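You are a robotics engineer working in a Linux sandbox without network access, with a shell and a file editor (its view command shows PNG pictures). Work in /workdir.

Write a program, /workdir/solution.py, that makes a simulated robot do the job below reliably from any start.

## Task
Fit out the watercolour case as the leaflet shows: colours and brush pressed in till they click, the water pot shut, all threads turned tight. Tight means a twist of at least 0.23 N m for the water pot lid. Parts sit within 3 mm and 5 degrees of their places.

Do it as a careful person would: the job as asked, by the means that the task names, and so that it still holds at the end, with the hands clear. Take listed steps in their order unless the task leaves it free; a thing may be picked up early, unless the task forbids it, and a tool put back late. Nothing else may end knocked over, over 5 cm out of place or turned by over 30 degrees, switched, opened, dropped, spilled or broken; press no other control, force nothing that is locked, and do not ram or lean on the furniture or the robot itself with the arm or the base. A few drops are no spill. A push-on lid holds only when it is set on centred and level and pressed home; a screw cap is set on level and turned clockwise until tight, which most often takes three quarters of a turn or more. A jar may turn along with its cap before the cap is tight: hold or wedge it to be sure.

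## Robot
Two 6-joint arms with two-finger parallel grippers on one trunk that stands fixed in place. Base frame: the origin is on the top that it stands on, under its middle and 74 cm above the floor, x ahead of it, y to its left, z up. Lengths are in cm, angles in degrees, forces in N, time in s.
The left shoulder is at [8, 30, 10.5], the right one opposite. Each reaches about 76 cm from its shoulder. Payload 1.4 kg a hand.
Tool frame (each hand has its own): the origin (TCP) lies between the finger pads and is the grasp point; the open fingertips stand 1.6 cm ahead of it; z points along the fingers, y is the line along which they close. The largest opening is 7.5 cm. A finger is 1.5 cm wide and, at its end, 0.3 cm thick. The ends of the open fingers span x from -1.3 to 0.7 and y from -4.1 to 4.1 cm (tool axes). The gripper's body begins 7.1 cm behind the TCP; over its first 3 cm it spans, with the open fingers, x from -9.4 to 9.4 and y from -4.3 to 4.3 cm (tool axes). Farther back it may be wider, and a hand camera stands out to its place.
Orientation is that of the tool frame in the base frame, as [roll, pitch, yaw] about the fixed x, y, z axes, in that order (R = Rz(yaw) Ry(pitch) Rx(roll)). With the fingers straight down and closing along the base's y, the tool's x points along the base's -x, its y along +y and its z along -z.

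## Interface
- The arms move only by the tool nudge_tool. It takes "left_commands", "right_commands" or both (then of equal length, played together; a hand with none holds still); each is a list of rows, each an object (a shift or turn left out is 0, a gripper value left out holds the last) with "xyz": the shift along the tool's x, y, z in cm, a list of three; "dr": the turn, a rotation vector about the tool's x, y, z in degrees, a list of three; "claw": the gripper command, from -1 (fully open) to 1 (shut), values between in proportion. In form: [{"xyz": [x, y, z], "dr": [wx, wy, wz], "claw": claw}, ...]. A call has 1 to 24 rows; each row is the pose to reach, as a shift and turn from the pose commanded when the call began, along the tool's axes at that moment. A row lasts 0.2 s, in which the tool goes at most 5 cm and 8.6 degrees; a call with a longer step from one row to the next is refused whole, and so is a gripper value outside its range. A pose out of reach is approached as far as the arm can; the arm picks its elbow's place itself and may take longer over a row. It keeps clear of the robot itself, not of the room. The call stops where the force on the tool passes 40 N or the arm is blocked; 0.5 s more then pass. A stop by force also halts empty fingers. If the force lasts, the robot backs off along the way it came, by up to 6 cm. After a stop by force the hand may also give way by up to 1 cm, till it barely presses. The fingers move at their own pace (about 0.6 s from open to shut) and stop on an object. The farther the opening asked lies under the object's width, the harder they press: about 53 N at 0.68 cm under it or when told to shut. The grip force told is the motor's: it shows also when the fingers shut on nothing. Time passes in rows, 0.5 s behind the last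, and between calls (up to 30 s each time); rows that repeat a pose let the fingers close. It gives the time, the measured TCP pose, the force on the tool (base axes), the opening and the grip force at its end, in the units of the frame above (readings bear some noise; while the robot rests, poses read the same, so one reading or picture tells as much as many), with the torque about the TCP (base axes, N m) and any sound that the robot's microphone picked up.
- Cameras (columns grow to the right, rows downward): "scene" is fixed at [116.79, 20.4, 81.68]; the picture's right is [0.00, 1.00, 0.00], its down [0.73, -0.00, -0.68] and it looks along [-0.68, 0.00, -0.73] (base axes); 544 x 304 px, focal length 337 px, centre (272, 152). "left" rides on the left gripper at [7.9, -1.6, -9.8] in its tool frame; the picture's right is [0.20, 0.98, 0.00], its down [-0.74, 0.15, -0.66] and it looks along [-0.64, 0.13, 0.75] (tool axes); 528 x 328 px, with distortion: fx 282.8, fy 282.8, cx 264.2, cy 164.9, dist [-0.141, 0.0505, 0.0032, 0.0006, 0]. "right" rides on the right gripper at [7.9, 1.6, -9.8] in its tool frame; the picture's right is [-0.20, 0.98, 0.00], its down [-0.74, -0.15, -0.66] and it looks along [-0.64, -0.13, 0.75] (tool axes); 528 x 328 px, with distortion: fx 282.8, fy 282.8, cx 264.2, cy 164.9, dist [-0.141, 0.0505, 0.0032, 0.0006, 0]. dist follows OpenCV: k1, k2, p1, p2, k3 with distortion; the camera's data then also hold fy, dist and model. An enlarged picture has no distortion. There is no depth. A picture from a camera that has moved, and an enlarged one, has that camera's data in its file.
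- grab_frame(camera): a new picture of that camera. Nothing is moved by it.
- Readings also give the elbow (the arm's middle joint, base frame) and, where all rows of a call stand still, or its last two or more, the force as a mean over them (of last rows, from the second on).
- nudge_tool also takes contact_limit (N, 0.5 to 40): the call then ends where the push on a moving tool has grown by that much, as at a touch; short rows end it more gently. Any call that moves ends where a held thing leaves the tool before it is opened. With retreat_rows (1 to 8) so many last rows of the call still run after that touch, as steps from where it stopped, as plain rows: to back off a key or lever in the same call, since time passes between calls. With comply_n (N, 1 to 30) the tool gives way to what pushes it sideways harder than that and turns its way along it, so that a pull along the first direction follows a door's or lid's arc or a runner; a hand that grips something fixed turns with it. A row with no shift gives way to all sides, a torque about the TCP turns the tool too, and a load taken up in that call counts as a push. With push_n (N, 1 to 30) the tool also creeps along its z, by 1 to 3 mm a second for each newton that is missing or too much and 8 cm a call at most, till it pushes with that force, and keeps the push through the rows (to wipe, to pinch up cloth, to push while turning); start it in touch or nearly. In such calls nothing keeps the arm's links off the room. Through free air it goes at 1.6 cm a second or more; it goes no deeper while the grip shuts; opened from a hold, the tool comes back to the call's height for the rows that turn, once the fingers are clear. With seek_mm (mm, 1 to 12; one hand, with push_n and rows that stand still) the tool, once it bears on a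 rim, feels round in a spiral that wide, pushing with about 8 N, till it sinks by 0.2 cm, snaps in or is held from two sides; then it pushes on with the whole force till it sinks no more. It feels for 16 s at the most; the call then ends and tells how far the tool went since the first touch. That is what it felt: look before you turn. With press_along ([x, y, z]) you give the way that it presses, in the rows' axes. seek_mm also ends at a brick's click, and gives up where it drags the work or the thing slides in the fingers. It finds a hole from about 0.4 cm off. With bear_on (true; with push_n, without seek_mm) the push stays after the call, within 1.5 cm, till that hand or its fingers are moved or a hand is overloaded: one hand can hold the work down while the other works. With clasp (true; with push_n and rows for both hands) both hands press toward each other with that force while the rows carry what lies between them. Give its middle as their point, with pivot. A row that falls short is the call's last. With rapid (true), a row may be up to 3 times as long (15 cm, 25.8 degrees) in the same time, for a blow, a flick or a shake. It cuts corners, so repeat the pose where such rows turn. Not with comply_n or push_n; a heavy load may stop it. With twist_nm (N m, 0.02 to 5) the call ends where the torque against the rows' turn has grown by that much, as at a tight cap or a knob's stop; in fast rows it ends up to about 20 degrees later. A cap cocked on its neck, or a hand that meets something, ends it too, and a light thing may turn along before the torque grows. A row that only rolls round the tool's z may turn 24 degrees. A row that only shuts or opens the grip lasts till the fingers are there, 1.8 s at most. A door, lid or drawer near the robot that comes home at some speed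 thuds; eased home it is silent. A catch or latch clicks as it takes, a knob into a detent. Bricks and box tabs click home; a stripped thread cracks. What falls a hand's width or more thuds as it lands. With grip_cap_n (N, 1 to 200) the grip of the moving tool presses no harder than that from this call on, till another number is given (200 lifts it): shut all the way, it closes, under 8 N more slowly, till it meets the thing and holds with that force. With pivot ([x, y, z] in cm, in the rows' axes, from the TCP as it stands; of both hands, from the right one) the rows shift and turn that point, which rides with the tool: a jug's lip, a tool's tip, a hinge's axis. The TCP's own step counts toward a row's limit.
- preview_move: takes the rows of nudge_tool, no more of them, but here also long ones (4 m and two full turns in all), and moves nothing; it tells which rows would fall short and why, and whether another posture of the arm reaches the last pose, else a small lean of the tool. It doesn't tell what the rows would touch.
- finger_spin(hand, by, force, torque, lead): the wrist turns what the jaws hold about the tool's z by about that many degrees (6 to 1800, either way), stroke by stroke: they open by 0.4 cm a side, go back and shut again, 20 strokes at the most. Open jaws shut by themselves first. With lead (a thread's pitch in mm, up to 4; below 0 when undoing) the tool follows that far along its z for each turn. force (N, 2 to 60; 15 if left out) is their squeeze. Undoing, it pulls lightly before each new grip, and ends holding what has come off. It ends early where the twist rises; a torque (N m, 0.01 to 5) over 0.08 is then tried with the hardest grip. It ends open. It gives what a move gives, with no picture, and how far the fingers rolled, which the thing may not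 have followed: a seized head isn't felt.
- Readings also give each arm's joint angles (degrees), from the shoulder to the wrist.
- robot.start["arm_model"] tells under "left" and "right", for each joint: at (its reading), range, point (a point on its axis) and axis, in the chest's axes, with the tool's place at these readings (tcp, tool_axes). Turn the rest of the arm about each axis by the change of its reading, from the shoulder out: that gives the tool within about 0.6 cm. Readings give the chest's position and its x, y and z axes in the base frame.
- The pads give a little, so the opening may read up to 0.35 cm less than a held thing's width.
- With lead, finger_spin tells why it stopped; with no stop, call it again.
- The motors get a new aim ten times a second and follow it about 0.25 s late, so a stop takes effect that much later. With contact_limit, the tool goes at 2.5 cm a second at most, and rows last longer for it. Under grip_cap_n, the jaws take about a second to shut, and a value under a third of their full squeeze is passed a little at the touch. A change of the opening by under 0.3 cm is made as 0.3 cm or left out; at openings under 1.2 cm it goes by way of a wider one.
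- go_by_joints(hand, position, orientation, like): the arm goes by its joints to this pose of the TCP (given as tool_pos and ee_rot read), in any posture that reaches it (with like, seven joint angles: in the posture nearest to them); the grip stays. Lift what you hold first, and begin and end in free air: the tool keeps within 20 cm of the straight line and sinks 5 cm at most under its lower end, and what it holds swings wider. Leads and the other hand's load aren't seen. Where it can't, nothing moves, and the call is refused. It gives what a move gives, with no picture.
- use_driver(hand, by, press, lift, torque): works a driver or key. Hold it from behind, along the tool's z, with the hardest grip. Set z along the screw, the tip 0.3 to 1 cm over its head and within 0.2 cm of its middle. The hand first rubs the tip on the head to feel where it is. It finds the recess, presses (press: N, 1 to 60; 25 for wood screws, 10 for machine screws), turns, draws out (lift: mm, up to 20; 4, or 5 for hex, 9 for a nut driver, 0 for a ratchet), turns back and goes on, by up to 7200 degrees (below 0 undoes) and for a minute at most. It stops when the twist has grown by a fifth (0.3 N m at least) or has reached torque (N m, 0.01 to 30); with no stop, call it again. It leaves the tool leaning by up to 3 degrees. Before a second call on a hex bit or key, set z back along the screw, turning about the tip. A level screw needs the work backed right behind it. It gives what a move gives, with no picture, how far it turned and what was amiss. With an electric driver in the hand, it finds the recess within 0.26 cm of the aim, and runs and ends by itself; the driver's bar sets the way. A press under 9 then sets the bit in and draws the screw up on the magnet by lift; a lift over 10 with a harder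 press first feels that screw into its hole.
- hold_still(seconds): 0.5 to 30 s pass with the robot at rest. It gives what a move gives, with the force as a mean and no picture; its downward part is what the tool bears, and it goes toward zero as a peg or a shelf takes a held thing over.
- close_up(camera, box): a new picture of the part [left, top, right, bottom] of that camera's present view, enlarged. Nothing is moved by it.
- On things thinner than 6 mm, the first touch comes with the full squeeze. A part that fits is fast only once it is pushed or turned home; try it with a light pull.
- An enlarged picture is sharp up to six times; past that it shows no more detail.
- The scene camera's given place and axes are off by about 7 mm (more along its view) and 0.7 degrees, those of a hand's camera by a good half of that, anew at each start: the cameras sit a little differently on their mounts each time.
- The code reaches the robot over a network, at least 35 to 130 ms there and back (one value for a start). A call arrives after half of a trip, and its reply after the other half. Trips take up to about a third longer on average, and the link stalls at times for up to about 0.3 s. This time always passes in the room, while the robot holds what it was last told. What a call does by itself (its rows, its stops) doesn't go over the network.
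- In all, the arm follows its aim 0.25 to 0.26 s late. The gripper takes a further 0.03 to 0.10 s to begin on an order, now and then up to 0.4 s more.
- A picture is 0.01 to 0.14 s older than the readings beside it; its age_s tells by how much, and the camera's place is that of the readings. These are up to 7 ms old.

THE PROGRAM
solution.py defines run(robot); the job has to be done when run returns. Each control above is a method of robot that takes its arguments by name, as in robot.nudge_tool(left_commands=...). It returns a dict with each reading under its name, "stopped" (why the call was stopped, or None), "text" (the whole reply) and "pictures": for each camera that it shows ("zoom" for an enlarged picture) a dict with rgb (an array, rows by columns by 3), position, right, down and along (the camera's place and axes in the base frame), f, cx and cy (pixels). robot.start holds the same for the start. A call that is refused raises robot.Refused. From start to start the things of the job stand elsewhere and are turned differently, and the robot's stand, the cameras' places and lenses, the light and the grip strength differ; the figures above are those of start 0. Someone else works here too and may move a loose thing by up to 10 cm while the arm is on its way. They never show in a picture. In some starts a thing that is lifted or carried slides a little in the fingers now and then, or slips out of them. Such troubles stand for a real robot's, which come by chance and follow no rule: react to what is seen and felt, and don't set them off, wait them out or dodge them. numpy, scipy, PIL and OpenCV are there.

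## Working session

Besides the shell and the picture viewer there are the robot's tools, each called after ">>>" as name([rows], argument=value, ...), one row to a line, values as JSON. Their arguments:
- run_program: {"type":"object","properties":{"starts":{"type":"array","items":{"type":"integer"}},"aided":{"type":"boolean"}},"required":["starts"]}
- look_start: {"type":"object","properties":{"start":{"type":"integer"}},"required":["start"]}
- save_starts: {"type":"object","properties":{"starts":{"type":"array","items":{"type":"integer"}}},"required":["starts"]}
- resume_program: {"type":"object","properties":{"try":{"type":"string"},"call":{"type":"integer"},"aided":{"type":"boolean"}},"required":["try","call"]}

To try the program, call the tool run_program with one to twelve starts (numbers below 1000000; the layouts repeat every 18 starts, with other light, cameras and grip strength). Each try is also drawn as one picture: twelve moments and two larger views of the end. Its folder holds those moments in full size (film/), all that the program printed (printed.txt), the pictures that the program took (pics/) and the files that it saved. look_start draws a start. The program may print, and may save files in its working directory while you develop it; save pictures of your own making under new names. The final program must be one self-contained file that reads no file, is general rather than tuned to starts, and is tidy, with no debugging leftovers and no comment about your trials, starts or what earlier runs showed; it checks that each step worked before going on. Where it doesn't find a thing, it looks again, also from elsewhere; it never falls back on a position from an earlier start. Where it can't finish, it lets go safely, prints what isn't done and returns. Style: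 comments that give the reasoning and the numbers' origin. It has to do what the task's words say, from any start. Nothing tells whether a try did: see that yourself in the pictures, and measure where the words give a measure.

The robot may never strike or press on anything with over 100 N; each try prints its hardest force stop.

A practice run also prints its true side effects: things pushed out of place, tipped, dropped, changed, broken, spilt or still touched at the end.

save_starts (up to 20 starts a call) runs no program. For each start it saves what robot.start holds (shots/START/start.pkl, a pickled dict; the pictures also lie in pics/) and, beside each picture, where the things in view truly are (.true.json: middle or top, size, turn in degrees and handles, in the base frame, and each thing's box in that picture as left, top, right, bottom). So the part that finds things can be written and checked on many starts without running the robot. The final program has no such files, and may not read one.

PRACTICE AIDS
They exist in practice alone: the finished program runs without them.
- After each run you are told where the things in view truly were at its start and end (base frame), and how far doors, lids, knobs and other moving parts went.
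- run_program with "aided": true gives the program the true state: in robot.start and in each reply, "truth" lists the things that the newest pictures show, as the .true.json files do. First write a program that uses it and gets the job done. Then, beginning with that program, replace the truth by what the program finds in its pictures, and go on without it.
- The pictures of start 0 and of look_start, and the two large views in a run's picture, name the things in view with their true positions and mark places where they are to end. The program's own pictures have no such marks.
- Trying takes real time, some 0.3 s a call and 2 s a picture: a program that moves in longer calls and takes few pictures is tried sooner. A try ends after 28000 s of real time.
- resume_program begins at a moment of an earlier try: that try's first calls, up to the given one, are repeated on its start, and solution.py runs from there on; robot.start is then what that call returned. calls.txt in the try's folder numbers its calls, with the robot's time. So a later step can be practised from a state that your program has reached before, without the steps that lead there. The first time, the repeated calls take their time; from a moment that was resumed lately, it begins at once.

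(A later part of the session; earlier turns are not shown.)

```bash
cd /workdir && cat src/a_geometry.py src/b_things.py src/c1_view.py
```

```text
"""Fit out the watercolour case.

The fixed camera gives a rough map. The arm nearer to the case then calibrates itself on the
pattern of the case's wells, and does the job in the leaflet's order: it presses in the colours and
the brush till they click, screws the lid on the pot, tightens it while the other hand holds the
pot, and stands the pot in its ring. Each part is found anew with the hand's camera just before it
is taken, and is looked at in the fingers before it is set down.
"""
import contextlib
import itertools

import cv2
import numpy as np
from scipy.ndimage import gaussian_filter1d, map_coordinates
from scipy.optimize import least_squares
from scipy.spatial.transform import Rotation

# ======================================================================================
# Geometry. Lengths are in cm, angles in degrees; a pose is a 4x4 matrix, and most of the
# helpers also take stacks of them.
# ======================================================================================

inv, norm = np.linalg.inv, np.linalg.norm
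UP = np.array([0.0, 0.0, 1.0])


class Trouble(Exception):
    """A step did not work; the message says which."""


def rot(axis, angle):
    """Rotation about the x, y or z axis (0, 1, 2)."""
    c, s = np.cos(np.radians(angle)), np.sin(np.radians(angle))
    i, j = (axis + 1) % 3, (axis + 2) % 3
    R = np.zeros(np.shape(angle) + (3, 3))
    R[..., axis, axis] = 1
    R[..., i, i], R[..., j, j], R[..., j, i], R[..., i, j] = c, c, s, -s
    return R


def pose(R=np.eye(3), p=(0, 0, 0)):
    T = np.zeros(np.broadcast_shapes(np.shape(R)[:-2], np.shape(p)[:-1]) + (4, 4))
    T[..., :3, :3], T[..., :3, 3], T[..., 3, 3] = R, p, 1
    return T


def level(x, y, z=0.0, yaw=0.0):
    """An upright pose."""
    return pose(rot(2, yaw), np.stack(np.broadcast_arrays(x, y, z), -1))


def twist(x):
    """The pose of a shift x[:3] and a rotation vector x[3:6]."""
    return pose(cv2.Rodrigues(np.radians(np.asarray(x[3:6], float)))[0], x[:3])


def untwist(T):
    return np.concatenate([T[..., :3, 3], Rotation.from_matrix(T[..., :3, :3]).as_rotvec(degrees=True)], -1)


def carry(T, points):
    """Points (n, 3) or one point of the frame T, in the frame that T is given in."""
    points = np.asarray(points, float)
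    if points.ndim == 1:
        return T[..., :3, :3] @ points + T[..., :3, 3]
    return points @ np.swapaxes(T[..., :3, :3], -1, -2) + T[..., None, :3, 3]


def shifted(T, by):
    return pose(T[..., :3, :3], T[..., :3, 3] + by)


def between(A, B, parts):
    """Poses at these parts of the straight way from A to B."""
    turn = Rotation.from_matrix(B[:3, :3] @ A[:3, :3].T).as_rotvec()
    parts = np.asarray(parts, float)[:, None]
    return pose(Rotation.from_rotvec(turn * parts).as_matrix() @ A[:3, :3],
                A[:3, 3] + (B[:3, 3] - A[:3, 3]) * parts)


def bearing(v):
    return np.degrees(np.arctan2(v[..., 1], v[..., 0]))


def yaw_of(T):
    return bearing(T[..., :3, 0])


def upright(T):
    """The pose on the table under T."""
    return level(*T[:2, 3], 0, yaw_of(T))


def lean_of(T):
    return np.degrees(np.arccos(np.clip(T[..., 2, 2], -1, 1)))


def wrap(angle, period=360):
    return (angle + period / 2) % period - period / 2


def heading(angle):
    return rot(2, angle)[..., 0]


def grid(*axes):
    """All combinations of the values, as one flat array for each axis."""
    return [a.ravel() for a in np.meshgrid(*(np.asarray(a, float) for a in axes), indexing="ij")]


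# The arm's links and joint ranges, as robot.start["arm_model"] gives them. The six joints are
# counted so that both arms share one model: waist, shoulder, elbow, wrist pitch, yaw and roll.
MIRROR = {"left": -1, "right": 1}
WAIST = {"left": np.array([6.0, 30.0, 10.5]), "right": np.array([6.0, -30.0, 10.5])}
SHOULDER, UPPER_ARM, FOREARM = np.array([2.0, 0, 0]), 26.4, np.array([24.5, 0, 6.0])
WRIST_LINK, WRIST_TO_TCP = np.array([0, 0, -7.4]), np.array([4.4, 0, 16.625])
LOWEST = np.array([-148, -88, 13.8, -88, -88, -118])  # at 13.8 the elbow is straight
HIGHEST = np.array([148, 118, 175, 88, 88, 118])
FINGERS_DOWN = np.diag([-1.0, 1.0, -1.0])


def tool(point, azimuth, tilt=0.0, roll=0.0):
    """A tool pose: the fingers lean by tilt toward azimuth. At roll 0 they close along a level
    line and the camera rides on the side away from azimuth."""
    return pose(rot(2, azimuth) @ rot(1, -np.asarray(tilt)) @ FINGERS_DOWN @ rot(2, roll), point)


def links(base, q):
    """Shoulder, elbow and wrist points and the tool pose, for an arm with its waist at base."""
    q = np.moveaxis(np.asarray(q, float), -1, 0)
    waist = base[:3, :3] @ rot(2, q[0])
    shoulder = base[:3, 3] + waist @ SHOULDER
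    elbow = shoulder + waist @ rot(1, q[1]) @ (UP * UPPER_ARM)
    wrist = elbow + waist @ rot(1, q[1] + q[2] - 90) @ FOREARM
    pitched = waist @ rot(1, q[1] + q[2] + q[3] - 180)
    R = pitched @ rot(0, -q[4]) @ FINGERS_DOWN @ rot(2, q[5])
    return shoulder, elbow, wrist, pose(R, wrist + pitched @ WRIST_LINK + R @ WRIST_TO_TCP)


def forward(base, q):
    return links(base, q)[3]


def inverse(base, T):
    """The joint angles for a tool pose, elbow up; NaN where the arm is too short."""
    T = inv(base) @ T
    R = T[..., :3, :3]
    w = T[..., :3, 3] - R @ WRIST_TO_TCP
    waist = bearing(w)
    B = rot(2, -waist) @ R @ FINGERS_DOWN
    pitch = np.degrees(np.arctan2(B[..., 0, 2], B[..., 2, 2]))
    yaw = np.degrees(np.arcsin(np.clip(B[..., 1, 2], -1, 1)))
    roll = -np.degrees(np.arctan2(B[..., 1, 0], B[..., 1, 1]))
    w = (rot(2, -waist) @ w[..., None])[..., 0] - SHOULDER - rot(1, pitch) @ WRIST_LINK
    a, b = UPPER_ARM, norm(FOREARM)
    cosine = ((w ** 2).sum(-1) - a * a - b * b) / (2 * a * b)
    bend = np.arccos(np.where(np.abs(cosine) <= 1, cosine, np.nan))
    shoulder = np.degrees(np.arctan2(w[..., 0], w[..., 2])
                          - np.arctan2(b * np.sin(bend), a + b * np.cos(bend)))
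    elbow = np.degrees(bend + np.arctan2(FOREARM[2], FOREARM[0]))
    return np.stack([waist, shoulder, elbow, wrap(pitch + 180 - shoulder - elbow), yaw, roll], -1)


def leeway(q):
    """How far the nearest joint is from the end of its range; negative when out of reach."""
    return np.nan_to_num(np.minimum(q - LOWEST, HIGHEST - q), nan=-99).min(-1)


def jacobian(base, q):
    """The TCP's shift and turn (base axes) for one degree of each joint, a column each."""
    T, moved = forward(base, q), forward(base, q + 0.01 * np.eye(6))
    return untwist(pose(moved[:, :3, :3] @ T[:3, :3].T, moved[:, :3, 3] - T[:3, 3])).T / 0.01


# ======================================================================================
# The things of the job. Sizes are measured in pictures of them. The case's frame lies on the
# table under the middle of its board, with x along its length toward the ring.
# ======================================================================================

COLOURS = ["yellow", "orange", "red", "pink", "purple", "blue", "teal", "green", "brown", "black"]
# The leaflet lists the back row, then the front row, each from the ring's end.
ORDER = COLOURS[4::-1] + COLOURS[:4:-1]
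ROUND = ["lid", "pot", "shut pot"]
LOOSE = COLOURS + ["brush"] + ROUND
BOARD = np.array([27.0, 15.0, 1.6])
WELLS = {name: np.array([-10.9 + 3.9 * (i % 5), 4.4 - 5.2 * (i // 5), 1.2])
         for i, name in enumerate(COLOURS)}
LABEL = np.array([1.73, 2.64])  # the colour on a well's floor
BLOCK = np.array([2.2, 3.2, 1.6])
SNAP = 0.1  # how far a block sinks below the well's floor as it clicks
PAINT = np.array([1.9, 2.9])  # the colour on a block's white top
RING, RING_RADIUS, RING_TOP = np.array([10.1, 2.6, 1.6]), 2.45, 2.7
CLIPS, CLIP_TOP = np.array([[-4.3, -5.6, 0.0], [2.7, -5.6, 0.0]]), 3.0
POT_RADIUS, POT_HEIGHT, NECK_RADIUS, MOUTH_RADIUS = 2.0, 4.4, 1.8, 1.58
LID_RADIUS, LID_HEIGHT = 2.1, 1.4
LID_SET, LID_SHUT = 4.1, 3.65  # the height of its lower rim when set on the pot, and when screwed down
PITCH = 0.32  # how far it sinks in a turn
HEIGHTS = {"lid": LID_HEIGHT, "pot": POT_HEIGHT, "shut pot": LID_SHUT + LID_HEIGHT, "brush": 1.2,
           **dict.fromkeys(COLOURS, BLOCK[2])}
# The brush's frame lies under its axis, halfway between the places that the clips take.
BRUSH_RADIUS, BRUSH_ENDS, HANDLE_END = 0.6, (-8.0, 9.3), 4.5
BRUSH_SEAT, REST_HEIGHT = np.array([-0.8, -5.6, 2.07]), 1.2
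LEAFLET, LEAFLET_LEAN, LEAFLET_FOOT = np.array([42.0, 30.0]), 28.0, 19.3
FOOT_PLATE = np.array([7.2, 20.0])  # the dark plate that each arm stands on


def solid(T, centre, half, radius=0.0, margin=0.0):
    """An obstacle: a box in the frame T whose upright edges are rounded by radius."""
    return inv(T @ pose(p=centre)), np.array(half, float), radius, margin


def solids_of(name, T):
    """The obstacles that stand for a thing at the pose T."""
    if name == "case":
        return [solid(T, UP * BOARD[2] / 2, BOARD / 2),
                solid(T, RING, (0, 0, RING_TOP - RING[2]), RING_RADIUS)] + [
                    solid(T, clip, (0.3, 0.85, CLIP_TOP)) for clip in CLIPS]
    if name == "leaflet":
        # It falls over at a touch and is only seen from afar, hence the margin.
        board = T @ pose(rot(0, -LEAFLET_LEAN))
        return [solid(board, UP * LEAFLET[1] / 2, (LEAFLET[0] / 2, 0.2, LEAFLET[1] / 2), 0, 1.5),
                solid(T, (0, LEAFLET_FOOT / 2, 0), (LEAFLET[0] / 2, LEAFLET_FOOT / 2, 0.4))]
    if name in ROUND:
        return [solid(T, UP * HEIGHTS[name] / 2, UP * HEIGHTS[name] / 2, POT_RADIUS if name == "pot" else LID_RADIUS)]
    if name == "brush":
        a, b = BRUSH_ENDS
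        return [solid(T, ((a + b) / 2, 0, BRUSH_RADIUS), ((b - a) / 2, BRUSH_RADIUS, BRUSH_RADIUS))]
    if name == "rest":
        return [solid(T, (0, 0, 0.15), (4.1, 1.2, 0.15))] + [
            solid(T, (x, 0, 0.85), (0.6, 1.2, 0.85)) for x in (-3.5, 3.5)]
    return [solid(T, UP * BLOCK[2] / 2, BLOCK / 2)]


def balls_of(name):
    """Balls (x, y, z, radius) in a thing's frame that stand for it while it is carried."""
    if name == "brush":
        return np.array([[x, 0, BRUSH_RADIUS, BRUSH_RADIUS] for x in np.linspace(*BRUSH_ENDS, 12)])
    if name in ROUND:
        return np.array([[*(1.5 * heading(a))[:2], 0.6, 0.6] for a in range(0, 360, 45)])
    return np.array([[x, y, 0.6, 0.6] for x in (-0.6, 0.6) for y in (-1.1, 0, 1.1)])


# ======================================================================================
# Seeing
# ======================================================================================

class View:
    """A picture with its camera, whose pose T is in the base frame."""

    def __init__(self, picture):
        self.rgb = np.ascontiguousarray(picture["rgb"], np.float32)
        self.size = np.array(self.rgb.shape[1::-1])
        u, _, v = np.linalg.svd(np.array([picture["right"], picture["down"], picture["along"]]).T)
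        self.T = pose(u @ v, picture["position"])
        self.f = np.array([picture["f"], picture.get("fy", picture["f"])])
        self.centre = np.array([picture["cx"], picture["cy"]]) - 0.5  # pixels count from their middle
        self.dist = np.array(picture.get("dist", [0] * 5), float)
        self.blocked = np.zeros(self.rgb.shape[:2], bool)

    def block(self, centres, radii):
        """Mark the pixels that these balls cover."""
        mask = self.blocked.astype(np.uint8)
        for centre, radius in zip(centres, radii):
            cv2.circle(mask, np.clip(self.pixels(centre), -9999, 9999).astype(int).tolist(), int(radius * self.scale(centre)), 1, -1)
        self.blocked = mask > 0

    @property
    def eye(self):
        return self.T[:3, 3]

    def pixels(self, points):
        """Where points of the base frame show; far off the picture if they are out of sight."""
        p = (points - self.eye) @ self.T[:3, :3]
        depth = np.maximum(p[..., 2], 1e-3)
        x, y = p[..., 0] / depth, p[..., 1] / depth
        r = np.minimum(x * x + y * y, 2.5)  # the lens's polynomial holds only in its field
        k1, k2, p1, p2, k3 = self.dist
        g = 1 + r * (k1 + r * (k2 + r * k3))
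        return np.stack([x * g + 2 * p1 * x * y + p2 * (r + 2 * x * x),
                         y * g + 2 * p2 * x * y + p1 * (r + 2 * y * y)], -1) * self.f + self.centre

    def rays(self, pixels):
        K = np.array([[self.f[0], 0, self.centre[0]], [0, self.f[1], self.centre[1]], [0, 0, 1]])
        flat = cv2.undistortPointsIter(np.array(pixels, float).reshape(-1, 1, 2), K, self.dist, None,
                                       None, (cv2.TERM_CRITERIA_COUNT, 12, 0))[:, 0]
        return (np.c_[flat, np.ones(len(flat))] @ self.T[:3, :3].T).reshape(*np.shape(pixels)[:-1], 3)

    def on_plane(self, pixels, height):
        """The points at this height that the pixels show."""
        rays = self.rays(pixels)
        return self.eye + rays * ((height - self.eye[2]) / np.minimum(rays[..., 2:], -1e-3))

    def shows(self, points, border=0):
        at = self.pixels(points)
        return ((at >= border) & (at <= self.size - 1 - border)).all(-1)

    def sample(self, pixels, image=None):
        """The colours (or the values of another image) at these pixels; NaN off the picture."""
        image = self.rgb if image is None else image
        at = pixels.reshape(-1, 2).T[::-1]
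        planes = [map_coordinates(plane, at, order=1, cval=np.nan)
                  for plane in np.moveaxis(np.atleast_3d(image), -1, 0)]
        return np.stack(planes, -1).reshape(pixels.shape[:-1] + image.shape[2:])

    def scale(self, point):
        """Pixels per cm at a point, across the line of sight."""
        return self.f[0] / max((point - self.eye) @ self.T[:3, 2], 1.0)


def around(T, reach, step, turn=0, turn_step=1):
    """Upright poses on a grid round T."""
    span, turns = np.arange(-reach, reach + 1e-6, step), np.arange(-turn, turn + 1e-6, turn_step)
    x, y, yaw = grid(span, span, turns)
    return T @ level(x, y, 0, yaw)


def leaflet_marks():
    """Points of the leaflet's frame, and how blue it is there: white 1, tan 0.55, brown 0.1. It
    carries six pictures and a title; blue tells its white from these and from the table alike."""
    x, z = grid(np.arange(-20, 21, 2), np.arange(-3, 30, 2))
    blue = np.where(z < 0, 0.55, 1.0)
    for across, up, width, height, slant, shade in (
            (-13.6, 19.2, 11, 5.2, -11, 0.1), (0, 18.8, 11, 5.6, -11, 0.55), (13.6, 19.0, 11, 5.2, -11, 0.55),
            (-13.4, 5.2, 11, 5.2, -11, 0.55), (0.1, 6.9, 11, 5.2, -11, 0.1), (13.7, 6.4, 12.6, 7, 0, 0.1),
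            (-5.2, 29, 29, 2, 0, 0.65)):
        inside = np.abs(np.c_[x - across, z - up] @ rot(2, slant)[:2, :2]) - [width / 2, height / 2]
        blue += (shade - 1) * np.clip(0.5 - inside.max(1) / 2, 0, 1)
    return np.where(z[:, None] < 0, np.c_[x, z, 0 * x], np.c_[x, 0 * x, z] @ rot(0, -LEAFLET_LEAN).T), blue


def find_leaflet(views, guesses):
    """The leaflet's best pose near the guesses, and how well it matches (1 at best)."""
    points, blue = leaflet_marks()
    middle = carry(guesses[len(guesses) // 2], UP * 12)

    def plane(view):
        """The view's blue, blurred by 0.7 cm, without the arms and the dark grey fingers and mast."""
        grey = (view.rgb.max(2) < 80) & (np.ptp(view.rgb, axis=2) < 16)
        known = (~grey & ~view.blocked).astype(np.float32)
        total, weight = (cv2.GaussianBlur(a, (0, 0), 0.7 * view.f[0] / norm(middle - view.eye))
                         for a in (view.rgb[..., 2] * known, known))
        return np.where(weight > 0.6, total / np.maximum(weight, 0.6), np.nan)

    def match(poses):
        """The correlation with the marks, weighted by how many of them each view shows."""
        total, counts = 0, 0
        for view, image in zip(views, planes):
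            seen = view.sample(view.pixels(carry(poses, points)), image)
            known = ~np.isnan(seen)
            known &= (carry(inv(poses @ pose(rot(0, -LEAFLET_LEAN))), view.eye)[:, 1] < 0)[:, None]
            count, seen = known.sum(1, keepdims=True), np.nan_to_num(seen) * known
            a = (seen - seen.sum(1, keepdims=True) / np.maximum(count, 1)) * known
            b = (blue - (blue * known).sum(1, keepdims=True) / np.maximum(count, 1)) * known
            total += count[:, 0] * (a * b).sum(1) / np.sqrt(((a * a).sum(1) + 2e4) * ((b * b).sum(1) + 0.5))
            counts += count[:, 0]
        return total / (counts + 40)

    planes = [plane(view) for view in views]
    scores = np.concatenate([match(part) for part in np.array_split(guesses, len(guesses) // 2000 + 1)])
    near = np.concatenate([around(guesses[k], 1.5, 0.5, 6, 2) for k in np.argsort(-scores)[:8]])
    scores = match(near)
    return near[scores.argmax()], scores.max()
```

```bash
cd /workdir && cat src/c2_find.py src/c3_held.py
```

```text
# The paints as the cameras show them beside a white of 255.
PAINTS = np.array([[252, 240, 50], [250, 158, 32], [228, 42, 32], [251, 168, 210], [121, 53, 174],
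                   [42, 87, 217], [32, 190, 194], [71, 165, 42], [155, 86, 38], [42, 38, 38]], float)


def unlikeness(rgb, white):
    """How far colours are from each of the ten paints; about 1 for a fair match. The hue counts
    most, as the exposure is only known roughly."""
    a, b = np.nan_to_num(rgb, nan=255.0)[..., None, :] * (255 / white) + 25, PAINTS + 25
    top, paint_top = a.max(-1, keepdims=True), b.max(-1, keepdims=True)
    return ((a / top - b / paint_top) ** 2).sum(-1) / 0.2 ** 2 + (np.log(top / paint_top)[..., 0] / 0.3) ** 2


def well_colours(filled):
    """Where the colour of each well lies in the case's frame, and its size."""
    return (np.array([WELLS[c] + UP * (BLOCK[2] - SNAP) * (c in filled) for c in COLOURS]),
            np.array([PAINT if c in filled else LABEL for c in COLOURS]))


def find_case(view, guess, reach, turn, filled=()):
    """Search round the guess for the pattern of the ten wells' colours on the brown board. Gives
    the best pose and its score, to which each colour that is there adds about 0.7."""
    step, pad = 0.4, 36  # cells of a top view; no part of the board lies over 36 cells from its middle
    cells = int(reach / step)
    span = step * np.arange(-cells - pad, cells + pad + 1)
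    x, y = np.meshgrid(span + guess[0, 3], span + guess[1, 3], indexing="ij")
    spots = well_colours(filled)[0]
    white = np.percentile(view.rgb.max(2), 97)
    tops = {z: view.sample(view.pixels(np.stack([x, y, 0 * x + z], -1))).astype(np.float32) for z in set(spots[:, 2])}
    planes = {z: np.exp(-unlikeness(top, white) / 2).astype(np.float32) for z, top in tops.items()}
    # A colour counts by how much it stands out from its surroundings, so plain wood gives nothing.
    maps = [planes[z][..., k] for k, z in enumerate(spots[:, 2])]
    maps = [np.maximum(cv2.blur(m, (3, 3)) - cv2.blur(m, (11, 11)), 0) ** 0.5 for m in maps]
    # The bare board adds up to 1.5; its green is 0.6 of its red, that of the table 0.8.
    red, green, blue = np.moveaxis(np.nan_to_num(tops[min(tops)]), -1, 0)
    bare = [(x, y, 0) for x in (-11, -7, 0, 7, 11) for y in (-6, -4)] + [(x, y, 0) for x in (7, 12) for y in (-1, 6.4)]
    brown = cv2.blur(((green < 0.7 * red) & (green > 0.4 * red) & (blue < 0.8 * green) & (red > 50)).astype(np.float32), (3, 3))
    spots, maps = np.r_[spots, bare], maps + [brown * 1.5 / len(bare)] * len(bare)
    best, n = (guess, -1), 2 * cells + 1
    for yaw in yaw_of(guess) + np.arange(-turn, turn + 0.1, 2.5):
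        offsets = np.round(spots @ rot(2, yaw).T / step).astype(int) + pad
        total = sum(m[i:i + n, j:j + n] for m, (i, j, _) in zip(maps, offsets))
        i, j = np.unravel_index(total.argmax(), total.shape)
        if total[i, j] > best[1]:
            best = level(x[i + pad, 0], y[0, j + pad], 0, yaw), total[i, j]
    return best


def rectangle(size, counts=(5, 7)):
    """Points on the sides of a level rectangle, clear of its corners, and the sides' normals."""
    points, normals = [], []
    for axis, count in ((1, counts[0]), (0, counts[1])):
        for sign, along in itertools.product((-1, 1), np.linspace(-0.78, 0.78, count)):
            normals.append(np.eye(3)[axis] * sign)
            points.append((normals[-1] + np.eye(3)[1 - axis] * along) * np.r_[size, 0] / 2)
    return np.array(points), np.array(normals)


def across_outline(view, T, points, tangents, inside):
    """The pixels of an outline's points (in the frame T), and its normals in the picture,
    which point away from the points inside."""
    at = view.pixels(carry(T, points))
    along = view.pixels(carry(T, points + 0.01 * tangents)) - at
    across = np.c_[-along[:, 1], along[:, 0]] / (norm(along, axis=1)[:, None] + 1e-9)
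    return at, across * np.sign(((at - view.pixels(carry(T, inside))) * across).sum(1))[:, None]


def scan(view, at, across, reach, inner, outer, image=None, least=0.5):
    """Look across an outline for a step from the colour inner toward the colour outer, by at least
    that part of the way. Gives the pixels found, and which of them can be trusted."""
    steps = np.arange(-np.ceil(reach) - 3, np.ceil(reach) + 3.1, 0.5)
    colours = view.sample(at[:, None] + across[:, None] * steps[:, None], image)
    shape = (len(at), colours.shape[2])
    inner, contrast = np.broadcast_to(inner, shape), np.broadcast_to(np.subtract(outer, inner), shape)
    size = np.maximum(norm(contrast, axis=1), 1)[:, None]
    if image is None:
        # The hand's shade darkens a bright paint by a quarter in places; a line's inner end tells where.
        shade = ((colours[:, :3].mean(1) * inner).sum(1) + 60 ** 2) / ((inner ** 2).sum(1) + 60 ** 2)
        colours /= np.clip(np.nan_to_num(shade, nan=1), 0.75, 1.25)[:, None, None]
    mix = ((colours - inner[:, None]) * contrast[:, None]).sum(2) / size ** 2
    slope = np.nan_to_num(gaussian_filter1d(mix, 1.3, axis=1, order=1))
    # Of several steps the right one has the inner colour just behind it.
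    behind = np.nan_to_num(norm(colours - inner[:, None], axis=2) / size, nan=9)
    behind = np.minimum(np.roll(behind, 4, axis=1), np.roll(behind, 6, axis=1))
    rows, k = np.arange(len(at)), (slope * (behind < 0.33))[:, 6:-6].argmax(1) + 6
    before, peak, after = slope[rows, k - 1], slope[rows, k], slope[rows, k + 1]
    offset = steps[k] + 0.25 * (after - before) / np.maximum(2 * peak - before - after, 1e-6)
    rise = np.max([mix[rows, k + d] for d in (2, 3, 4, 5)], axis=0)
    good = (peak > 0.045) & (peak >= np.maximum(before, after)) & (behind[rows, k] < 0.33) & (rise > least)
    return at + across * np.clip(offset, -reach - 1, reach + 1)[:, None], good


class Fit:
    """A thing's pose T, fitted to the edges of a picture; share is the part of its outline that
    was found where it should be."""

    def __init__(self, view, T, edges, spread, reach, slack=1.0):
        """edges(T, reach) gives outline points in the thing's frame, their normals in the picture
        and what scan found. spread is how far T may be off (shifts and turns in its own frame),
        reach the same in pixels, and slack how many pixels the outline's shape may be off."""
        # A seventh unknown: blur moves an edge toward its dark side, by 0.35 pixels or so.
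        spread, x = np.r_[np.maximum(spread, 1e-4), 0.12], np.zeros(7)
        self.T, self.share = T, 0.0
        for window in np.maximum((reach, reach / 2, 0, 0), slack + np.array([1.5, 1.5, 1.5, 0.5])):
            points, across, found, good = edges(self.T, window)
            self.agree = np.zeros(len(good), bool)
            if good.sum() < 6:
                return

            def misses(x):
                at = view.pixels(carry(T @ twist(x * spread), points[good]))
                return ((at - found[good]) * across[good]).sum(1) - 0.35 + x[6] * spread[6]

            # Gauss-Newton, with less weight on edges that lie far from the outline.
            for _ in range(4):
                r = misses(x)
                J = np.array([misses(x + 0.01 * e) - r for e in np.eye(7)]).T / 0.01
                soft = max(0.3 * slack, 1.5 * np.median(np.abs(r)))
                weight = 1 / (1 + (r / soft) ** 2) / (2 * soft) ** 2
                H = J.T @ (J * weight[:, None])
                x = x - np.linalg.solve(H + np.eye(7), J.T @ (weight * r) + x)
            self.T = T @ twist(x * spread)
        r = np.abs(misses(x))
        self.agree[good] = r < slack
        self.share, self.error, self.strain = self.agree.mean(), np.median(r), norm(x)
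        self.covariance = (inv(H + np.eye(7)) * np.outer(spread, spread))[:6, :6]


def colour_within(view, T, centre, size):
    x, y = grid(np.linspace(-0.25, 0.25, 3) * size[0], np.linspace(-0.3, 0.3, 5) * size[1])
    colours = view.sample(view.pixels(carry(T, centre + np.c_[x, y, 0 * x])))
    return np.median(np.nan_to_num(colours, nan=128), axis=0)


def white_round(view, T, centre, size):
    """The colour of the white rim, 0.15 cm wide, round a patch of paint."""
    points = np.concatenate([rectangle(size + k)[0] for k in (0.05, 0.15, 0.25)]) + centre
    colours = np.nan_to_num(view.sample(view.pixels(carry(T, points))))
    return np.maximum(colours[np.argsort(-colours.min(1))[2:14]].mean(0), 1)


def fit_patches(view, T, centres, sizes, spread, reach, least=0.5):
    """Fit the outlines of white-rimmed patches of colour that lie level in the frame T."""
    sides = [rectangle(size) for size in sizes]
    points = np.concatenate([p + centre for (p, _), centre in zip(sides, centres)])
    normals, count = np.concatenate([n for _, n in sides]), len(sides[0][0])

    def edges(T, window):
        inner = np.array([colour_within(view, T, c, s) for c, s in zip(centres, sizes)])
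        white = np.max([white_round(view, T, c, s) for c, s in zip(centres, sizes)], axis=0)
        at, across = across_outline(view, T, points, np.cross(UP, normals), points - 0.1 * normals)
        return points, across, *scan(view, at, across, window, np.repeat(inner, count, 0), white, None, least)

    return Fit(view, T, edges, spread, reach)


def fit_block(view, T, spread, reach):
    # The paint hides most of the far rim, so there the step is a small one.
    return fit_patches(view, T, [UP * BLOCK[2]], [PAINT], spread, reach, 0.3)


def paint_of(view, T):
    """How unlike each of the ten paints the top of the block at T is."""
    paint, white = (f(view, T, UP * BLOCK[2], PAINT) for f in (colour_within, white_round))
    # Orange under a sheen is as pale as yellow in the shade, but their hues stay 8 degrees apart or more.
    hue, hues = (bearing(rgb @ heading(np.array([0, 120, 240]))) for rgb in (paint / white, PAINTS))
    off_hue = np.minimum((wrap(hue - hues) / 10) ** 2, 4) * (np.ptp(PAINTS, axis=1) > 50)
    return unlikeness(paint, white) + off_hue + 9 * (white.min() < 70)  # even in the shade its rim is brighter


# What is dark about the lid (all of it) and the pot (its mouth): circles, as (radius, height).
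DARK = {"lid": [(LID_RADIUS, 0.0), (LID_RADIUS, LID_HEIGHT)], "pot": [(MOUTH_RADIUS, POT_HEIGHT)],
        "shut pot": [(LID_RADIUS, LID_SHUT), (LID_RADIUS, LID_SHUT + LID_HEIGHT)]}


def silhouette(view, T, name):
    """The points of the dark circles that lie on their common outline, and the outline's area."""
    spokes = heading(np.arange(0, 360, 10))
    points = np.concatenate([radius * spokes + UP * z for radius, z in DARK[name]])
    at = view.pixels(carry(T, points)).astype(np.float32)
    hull = cv2.convexHull(at, returnPoints=False)[:, 0]
    return points[hull], cv2.contourArea(at[hull])


def fit_round(view, T, name, spread, reach):
    middle = UP * np.mean([z for _, z in DARK[name]])
    # The lid's side mirrors the table. Against the pot it is dark only in blue, in which the shade on the table is dark too.
    image, gain, step = (view.rgb[..., 2:], 1.6, 30) if name == "shut pot" else (view.rgb[..., 1:2], 2, 40)

    def edges(T, window):
        points = silhouette(view, T, name)[0]
        at, across = across_outline(view, T, points, np.cross(UP, points), 0 * points + middle)
        inner = np.median(np.nan_to_num(view.sample(view.pixels(carry(T, (points + middle) / 2)), image)))
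        return points, across, *scan(view, at, across, window, [inner], [gain * inner + step], image)

    # The pot's rim, 0.2 cm wide, shines in some places and is dark in others.
    return Fit(view, T, edges, spread, reach, max(0.13 * view.scale(T[:3, 3]) * (name == "pot"), 1))


def redness(view):
    """Low for the brush's red handle, high for wood, white and dark things."""
    return 255 * (view.rgb[..., 1:2] + 12) / (view.rgb[..., :1] + 12)


def fit_brush(view, T, spread, reach):
    """Fit the red handle: its two long sides, where it is a plain cylinder, and both its ends."""
    image, axis = redness(view), UP * BRUSH_RADIUS
    along = np.outer(np.linspace(BRUSH_ENDS[0] + 2.8, HANDLE_END - 0.4, 16), [1, 0, 0]) + axis

    def edges(T, window):
        eye = carry(inv(T), view.eye)
        side = np.cross([1, 0, 0], eye - axis)
        side /= norm(side)
        front = np.cross(side, [1, 0, 0])
        # At each end the outline follows the rim's near half, or the far half if that end faces the camera.
        rim = [np.cos(a) * front + np.sin(a) * side for a in np.radians([-30, -15, 0, 15, 30])]
        ends = [(x * np.eye(3)[0] + axis + radius * np.array(rim) * far, x * 0.9)
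                for x, radius, far in ((BRUSH_ENDS[0], 0.45, -1 if eye[0] < BRUSH_ENDS[0] else 1),
                                       (HANDLE_END, BRUSH_RADIUS, 1))]
        points = np.concatenate([along + BRUSH_RADIUS * side, along - BRUSH_RADIUS * side] + [p for p, _ in ends])
        tangents = np.r_[np.tile([1, 0, 0], (32, 1)), np.tile(np.cross([1, 0, 0], rim), (2, 1))]
        inside = np.concatenate([along, along] + [p * [0, 1, 1] + [x, 0, 0] for p, x in ends])
        at, across = across_outline(view, T, points, tangents, inside)
        inner = np.percentile(np.nan_to_num(view.sample(view.pixels(carry(T, along)), image), nan=255), 20)
        return points, across, *scan(view, at, across, window, [inner], [inner + 110], image)

    return Fit(view, T, edges, spread, reach)


def spots(view, image, thresholds, height, areas):
    """Spots of an image that lie under a threshold: their outlines in pixels, and on the plane at
    this height, if their area there is in range."""
    for threshold in thresholds:
        contours, nesting = cv2.findContours((image < threshold).astype(np.uint8), cv2.RETR_CCOMP, cv2.CHAIN_APPROX_NONE)
        for contour, nest in zip(contours, nesting[0] if contours else ()):
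            contour = contour[:, 0]
            if nest[3] >= 0 or not 14 < len(contour) < 900 or contour.min() == 0 or (contour == view.size - 1).any():
                continue
            out = contour - contour.mean(0)  # a contour runs half a pixel inside the edge
            contour = (contour + 0.5 * out / np.maximum(norm(out, axis=1), 1)[:, None])[::len(out) // 60 + 1]
            flat = view.on_plane(contour, height)[:, :2].astype(np.float32)
            if areas[0] < cv2.contourArea(flat) < areas[1]:
                yield contour.astype(np.float32), flat


def grounded(view, T, height, ground=0.0):
    """The upright pose on the ground at which a thing's point of that height shows as it does at T."""
    top = view.on_plane(view.pixels(carry(T, UP * height)), ground + height)
    return level(top[0], top[1], ground, yaw_of(T))


def find_blocks(view, hidden, fallen=False):
    """The blocks that stand upright on the table, or those that have fallen onto the case and lie
    higher and perhaps aslant, as (name, pose, misfit). hidden tells for a point whether something
    else is seen there."""
    found, tried = [], []
    ground, spread = (2.0, (1, 1, 1, 15, 15, 15)) if fallen else (0.0, (1, 1, 0.02 * view.eye[2], 1, 1, 15))
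    for channel in (2, 1, 0):
        for _, flat in spots(view, view.rgb[..., channel], (50, 75, 100, 130, 165, 185, 205, 228), ground + BLOCK[2], (3, 8)):
            centre, sides, angle = cv2.minAreaRect(flat)
            T = level(*centre, ground, angle + 90 * (sides[0] > sides[1]))
            if (np.abs(np.sort(sides) / PAINT - 1).max() > 0.3 or cv2.contourArea(flat) < 0.74 * np.prod(sides)
                    or any(norm(T[:3, 3] - B[:3, 3]) < 1.5 for _, B, _ in found)
                    or sum(norm(T[:3, 3] - p) < 1 for p in tried) > 2 or hidden(carry(T, UP * BLOCK[2]))):
                continue
            tried.append(T[:3, 3])
            fit = fit_block(view, T, spread, 3 + 2 * fallen)
            paint = paint_of(view, fit.T)
            best, second = np.sort(paint)[:2]
            if fit.share >= (0.85 if fallen else 0.7) and best < 5.5:  # three sides make 0.8
                T = fit.T if fallen else grounded(view, fit.T, BLOCK[2])
                found.append((COLOURS[paint.argmin()], T, 0.3 * best + max(2.5 + best - second, 0)))
    return found


def find_round(view, hidden, names, known):
    """Which of these round things stand on the table, as (name, pose, misfit). From straight
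    above the lid looks like the pot's mouth; their known poses then tell them apart."""
    def rank(fit):
        name, T, misfit = fit
        return misfit - 0.5 * (name in known and norm(known[name][:2, 3] - T[:2, 3]) < 1.5)

    found = []
    for contour, flat in spots(view, view.rgb.max(2), (45, 65, 90, 115), 1.0, (5, 45)):
        area, fits = cv2.contourArea(contour), []
        if area < 0.9 * cv2.contourArea(cv2.convexHull(contour)):
            continue
        for name in names:
            height = np.mean([z for _, z in DARK[name]])
            top = view.on_plane(np.array(cv2.minAreaRect(contour)[0]), height)
            T = level(top[0], top[1])
            if abs(np.log(area / silhouette(view, T, name)[1])) < 0.3 and not hidden(top):
                fit = fit_round(view, T, name, (1, 1, 0.025 * view.eye[2], 0, 0, 0), 3)
                if fit.share > 0.75 and fit.strain < 5:
                    fits.append((name, grounded(view, fit.T, height), fit.error + 1 - fit.share + 0.05 * fit.strain))
        found += sorted(fits, key=rank)[:1]
    return found


def shows_hair(view, T):
    """Whether the brush's hair is where this pose puts it: brown, and darker than both its sides."""
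    x, y = grid([6.8, 7.2, 7.6], [0, -1.3, 1.3])
    hair, left, right = view.sample(view.pixels(carry(T, np.c_[x, y, 0 * x + BRUSH_RADIUS]))).reshape(3, 3, 3).mean(0)
    return hair[0] > 1.3 * hair[2] and hair[1] < 0.75 * left[1] and hair[1] < 0.75 * right[1]


def find_brush(view, hidden, height):
    """The brush, if it lies this high, as (name, pose, misfit)."""
    found, length = [], HANDLE_END - BRUSH_ENDS[0]
    for _, flat in spots(view, redness(view)[..., 0], (90, 110, 130), height + BRUSH_RADIUS, (8, 32)):
        centre, sides, angle = cv2.minAreaRect(flat)
        if abs(max(sides) / length - 1) > 0.18 or min(sides) > 2.8 or hidden(np.r_[centre, height + BRUSH_RADIUS]):
            continue
        for turn in (0, 180):
            T = level(*centre, height, angle + 90 * (sides[0] < sides[1]) + turn) @ level(-(HANDLE_END + BRUSH_ENDS[0]) / 2, 0)
            fit = fit_brush(view, T, (1, 1, 0.5, 0, 0.5, 5), 4)
            if fit.share > 0.6 and shows_hair(view, fit.T):
                found.append(("brush", grounded(view, fit.T, BRUSH_RADIUS, height), 1 - fit.share))
    return found


def find_foot_plates(view):
    """The shift in pixels that lays the outlines of the arms' dark foot plates onto the picture."""
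    points, normals = rectangle(FOOT_PLATE, (4, 10))
    inner, outer = (view.pixels(np.concatenate([points + k * normals + at * [1, 1, 0] + 0.5 * UP for at in WAIST.values()]))
                    for k in (-0.7, 0.7))
    shifts = np.array(grid(*[np.arange(-16, 16.1, 0.5)] * 2)).T  # three times the camera's 0.7 degrees
    inner, outer = (view.sample(at + shifts[:, None]) for at in (inner, outer))
    wood = np.clip((outer[..., 0] - outer[..., 2]) / 40, 0, 1)
    score = np.nansum(np.clip(outer[..., 0] / (inner[..., 0] + 20) - 1, 0, 1) * wood, axis=1)
    return shifts[(score - (shifts ** 2).sum(1) / 100).argmax()]


def edges_of(name, eye):
    """The edges of a held thing that an eye (in its frame) can see, each as six points."""
    t = np.linspace(-1, 1, 6)[:, None]
    if name in COLOURS:
        # Front is the upright face toward the eye, which stays bright between the fingers. The
        # block's edges are rounded, so its outline lies a little inside its box.
        k = np.abs(eye[:2]).argmax()
        front, side = np.eye(3)[k] * np.sign(eye[k]), np.eye(3)[1 - k]
        depth, width, top = BLOCK[k] / 2, BLOCK[1 - k] / 2, UP * BLOCK[2]
        across, rim = t * side * (width - 0.4), (BLOCK[0] - PAINT[0]) / 2
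        return np.array([top + front * (depth - rim) + across, top - front * (depth - 0.05) + across,
                         front * (depth - 0.05) + 0.05 * UP + across]
                        + [top + s * side * (width - rim) + front * (depth - 0.8 + 0.5 * t) for s in (1, -1)]
                        + [top / 2 * (1 + 0.6 * t) + s * side * (width - 0.02) + front * (depth - 0.02) for s in (1, -1)])

    # Round things: the near half of each lower rim, and the far part of the upper one.
    def arcs(radius, height, angles):
        return [radius * heading(bearing(eye) + angle + 14 * t[:, 0]) + UP * height for angle in angles]

    if name == "pot":  # its mouth looks the same tipped either way, so that must not decide
        return np.array(arcs(MOUTH_RADIUS, POT_HEIGHT, (0, 40, -40, 140, -140, 180)) + arcs(POT_RADIUS, 0.1, (0, 25, -25)))
    rims = arcs(LID_RADIUS, HEIGHTS[name] - LID_HEIGHT, (0, 30, -30, 58, -58)) + arcs(LID_RADIUS, HEIGHTS[name], (165, -165))
    return np.array(rims + arcs(POT_RADIUS, 0.1, (0, 30, -30) if name == "shut pot" else ()))


def find_in_hand(view, tool_pose, name, in_hand):
    """Where a thing sits between the fingers, which let it slide and tip only in their own plane,
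    and how strong its edges are there (over 0.4 when it is seen)."""
    # Steps of colour count relative to the brightness around, so that shade doesn't matter.
    light = cv2.GaussianBlur(view.rgb.mean(2), (0, 0), 4)[..., None] + 25
    slopes = np.concatenate(np.gradient(cv2.GaussianBlur(view.rgb, (0, 0), 0.6), axis=(1, 0)), axis=2) / light
    pads = pose(p=(0, 0, 0.95))
    points = carry(inv(pads) @ in_hand, edges_of(name, carry(inv(tool_pose @ in_hand), view.eye)).reshape(-1, 3))
    sight = carry(inv(tool_pose @ pads), view.eye)
    best, sight = np.zeros(4), sight / norm(sight)
    for steps, counts in (((0.1, 0.1, 0.1, 6), (10, 1, 8, 4)), ((0.04, 0.04, 0.05, 2), (3, 2, 3, 2)), ((0.02, 0.02, 0.02, 1), (2, 1, 2, 1))):
        slides = best + np.array(grid(*(step * np.arange(-n, n + 1) for step, n in zip(steps, counts)))).T
        moves = pads @ pose(rot(1, slides[:, 3]), slides[:, :3])
        at = view.pixels(carry(tool_pose @ moves, points)).reshape(len(moves), -1, 6, 2)
        along = np.gradient(at, axis=2)
        along /= norm(along, axis=-1, keepdims=True) + 1e-9
        seen = np.nan_to_num(view.sample(at, slopes))
        across = seen[..., :3] * along[..., 1:] - seen[..., 3:] * along[..., :1]
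        strengths = np.sqrt(norm(across.mean(2), axis=-1))
        if name in COLOURS:  # a face that is seen edge on must not claim one step for both its edges
            apart = (at[:, 1:3] - at[:, :1]) * along[:, :1, :, ::-1]
            strengths[:, 1:3] *= np.clip(np.abs((apart[..., 0] - apart[..., 1]).mean(2)) / 3 - 0.5, 0, 1)
        strength = strengths.mean(1)
        # It most likely sits where it was gripped. A slide has to show clearly, most of all one
        # along the line of sight, which changes only its size in the picture, and a tip of the flat lid.
        k = (strength - 0.02 * np.minimum(np.abs(slides) / [0.3, 0.2, 0.15, 2], 2) @ [1, 1, 1, 2 if name == "lid" else 1]
             - 0.12 * np.abs(slides[:, :3] @ sight)).argmax()
        best = slides[k]
    return moves[k] @ inv(pads) @ in_hand, strength[k]
```

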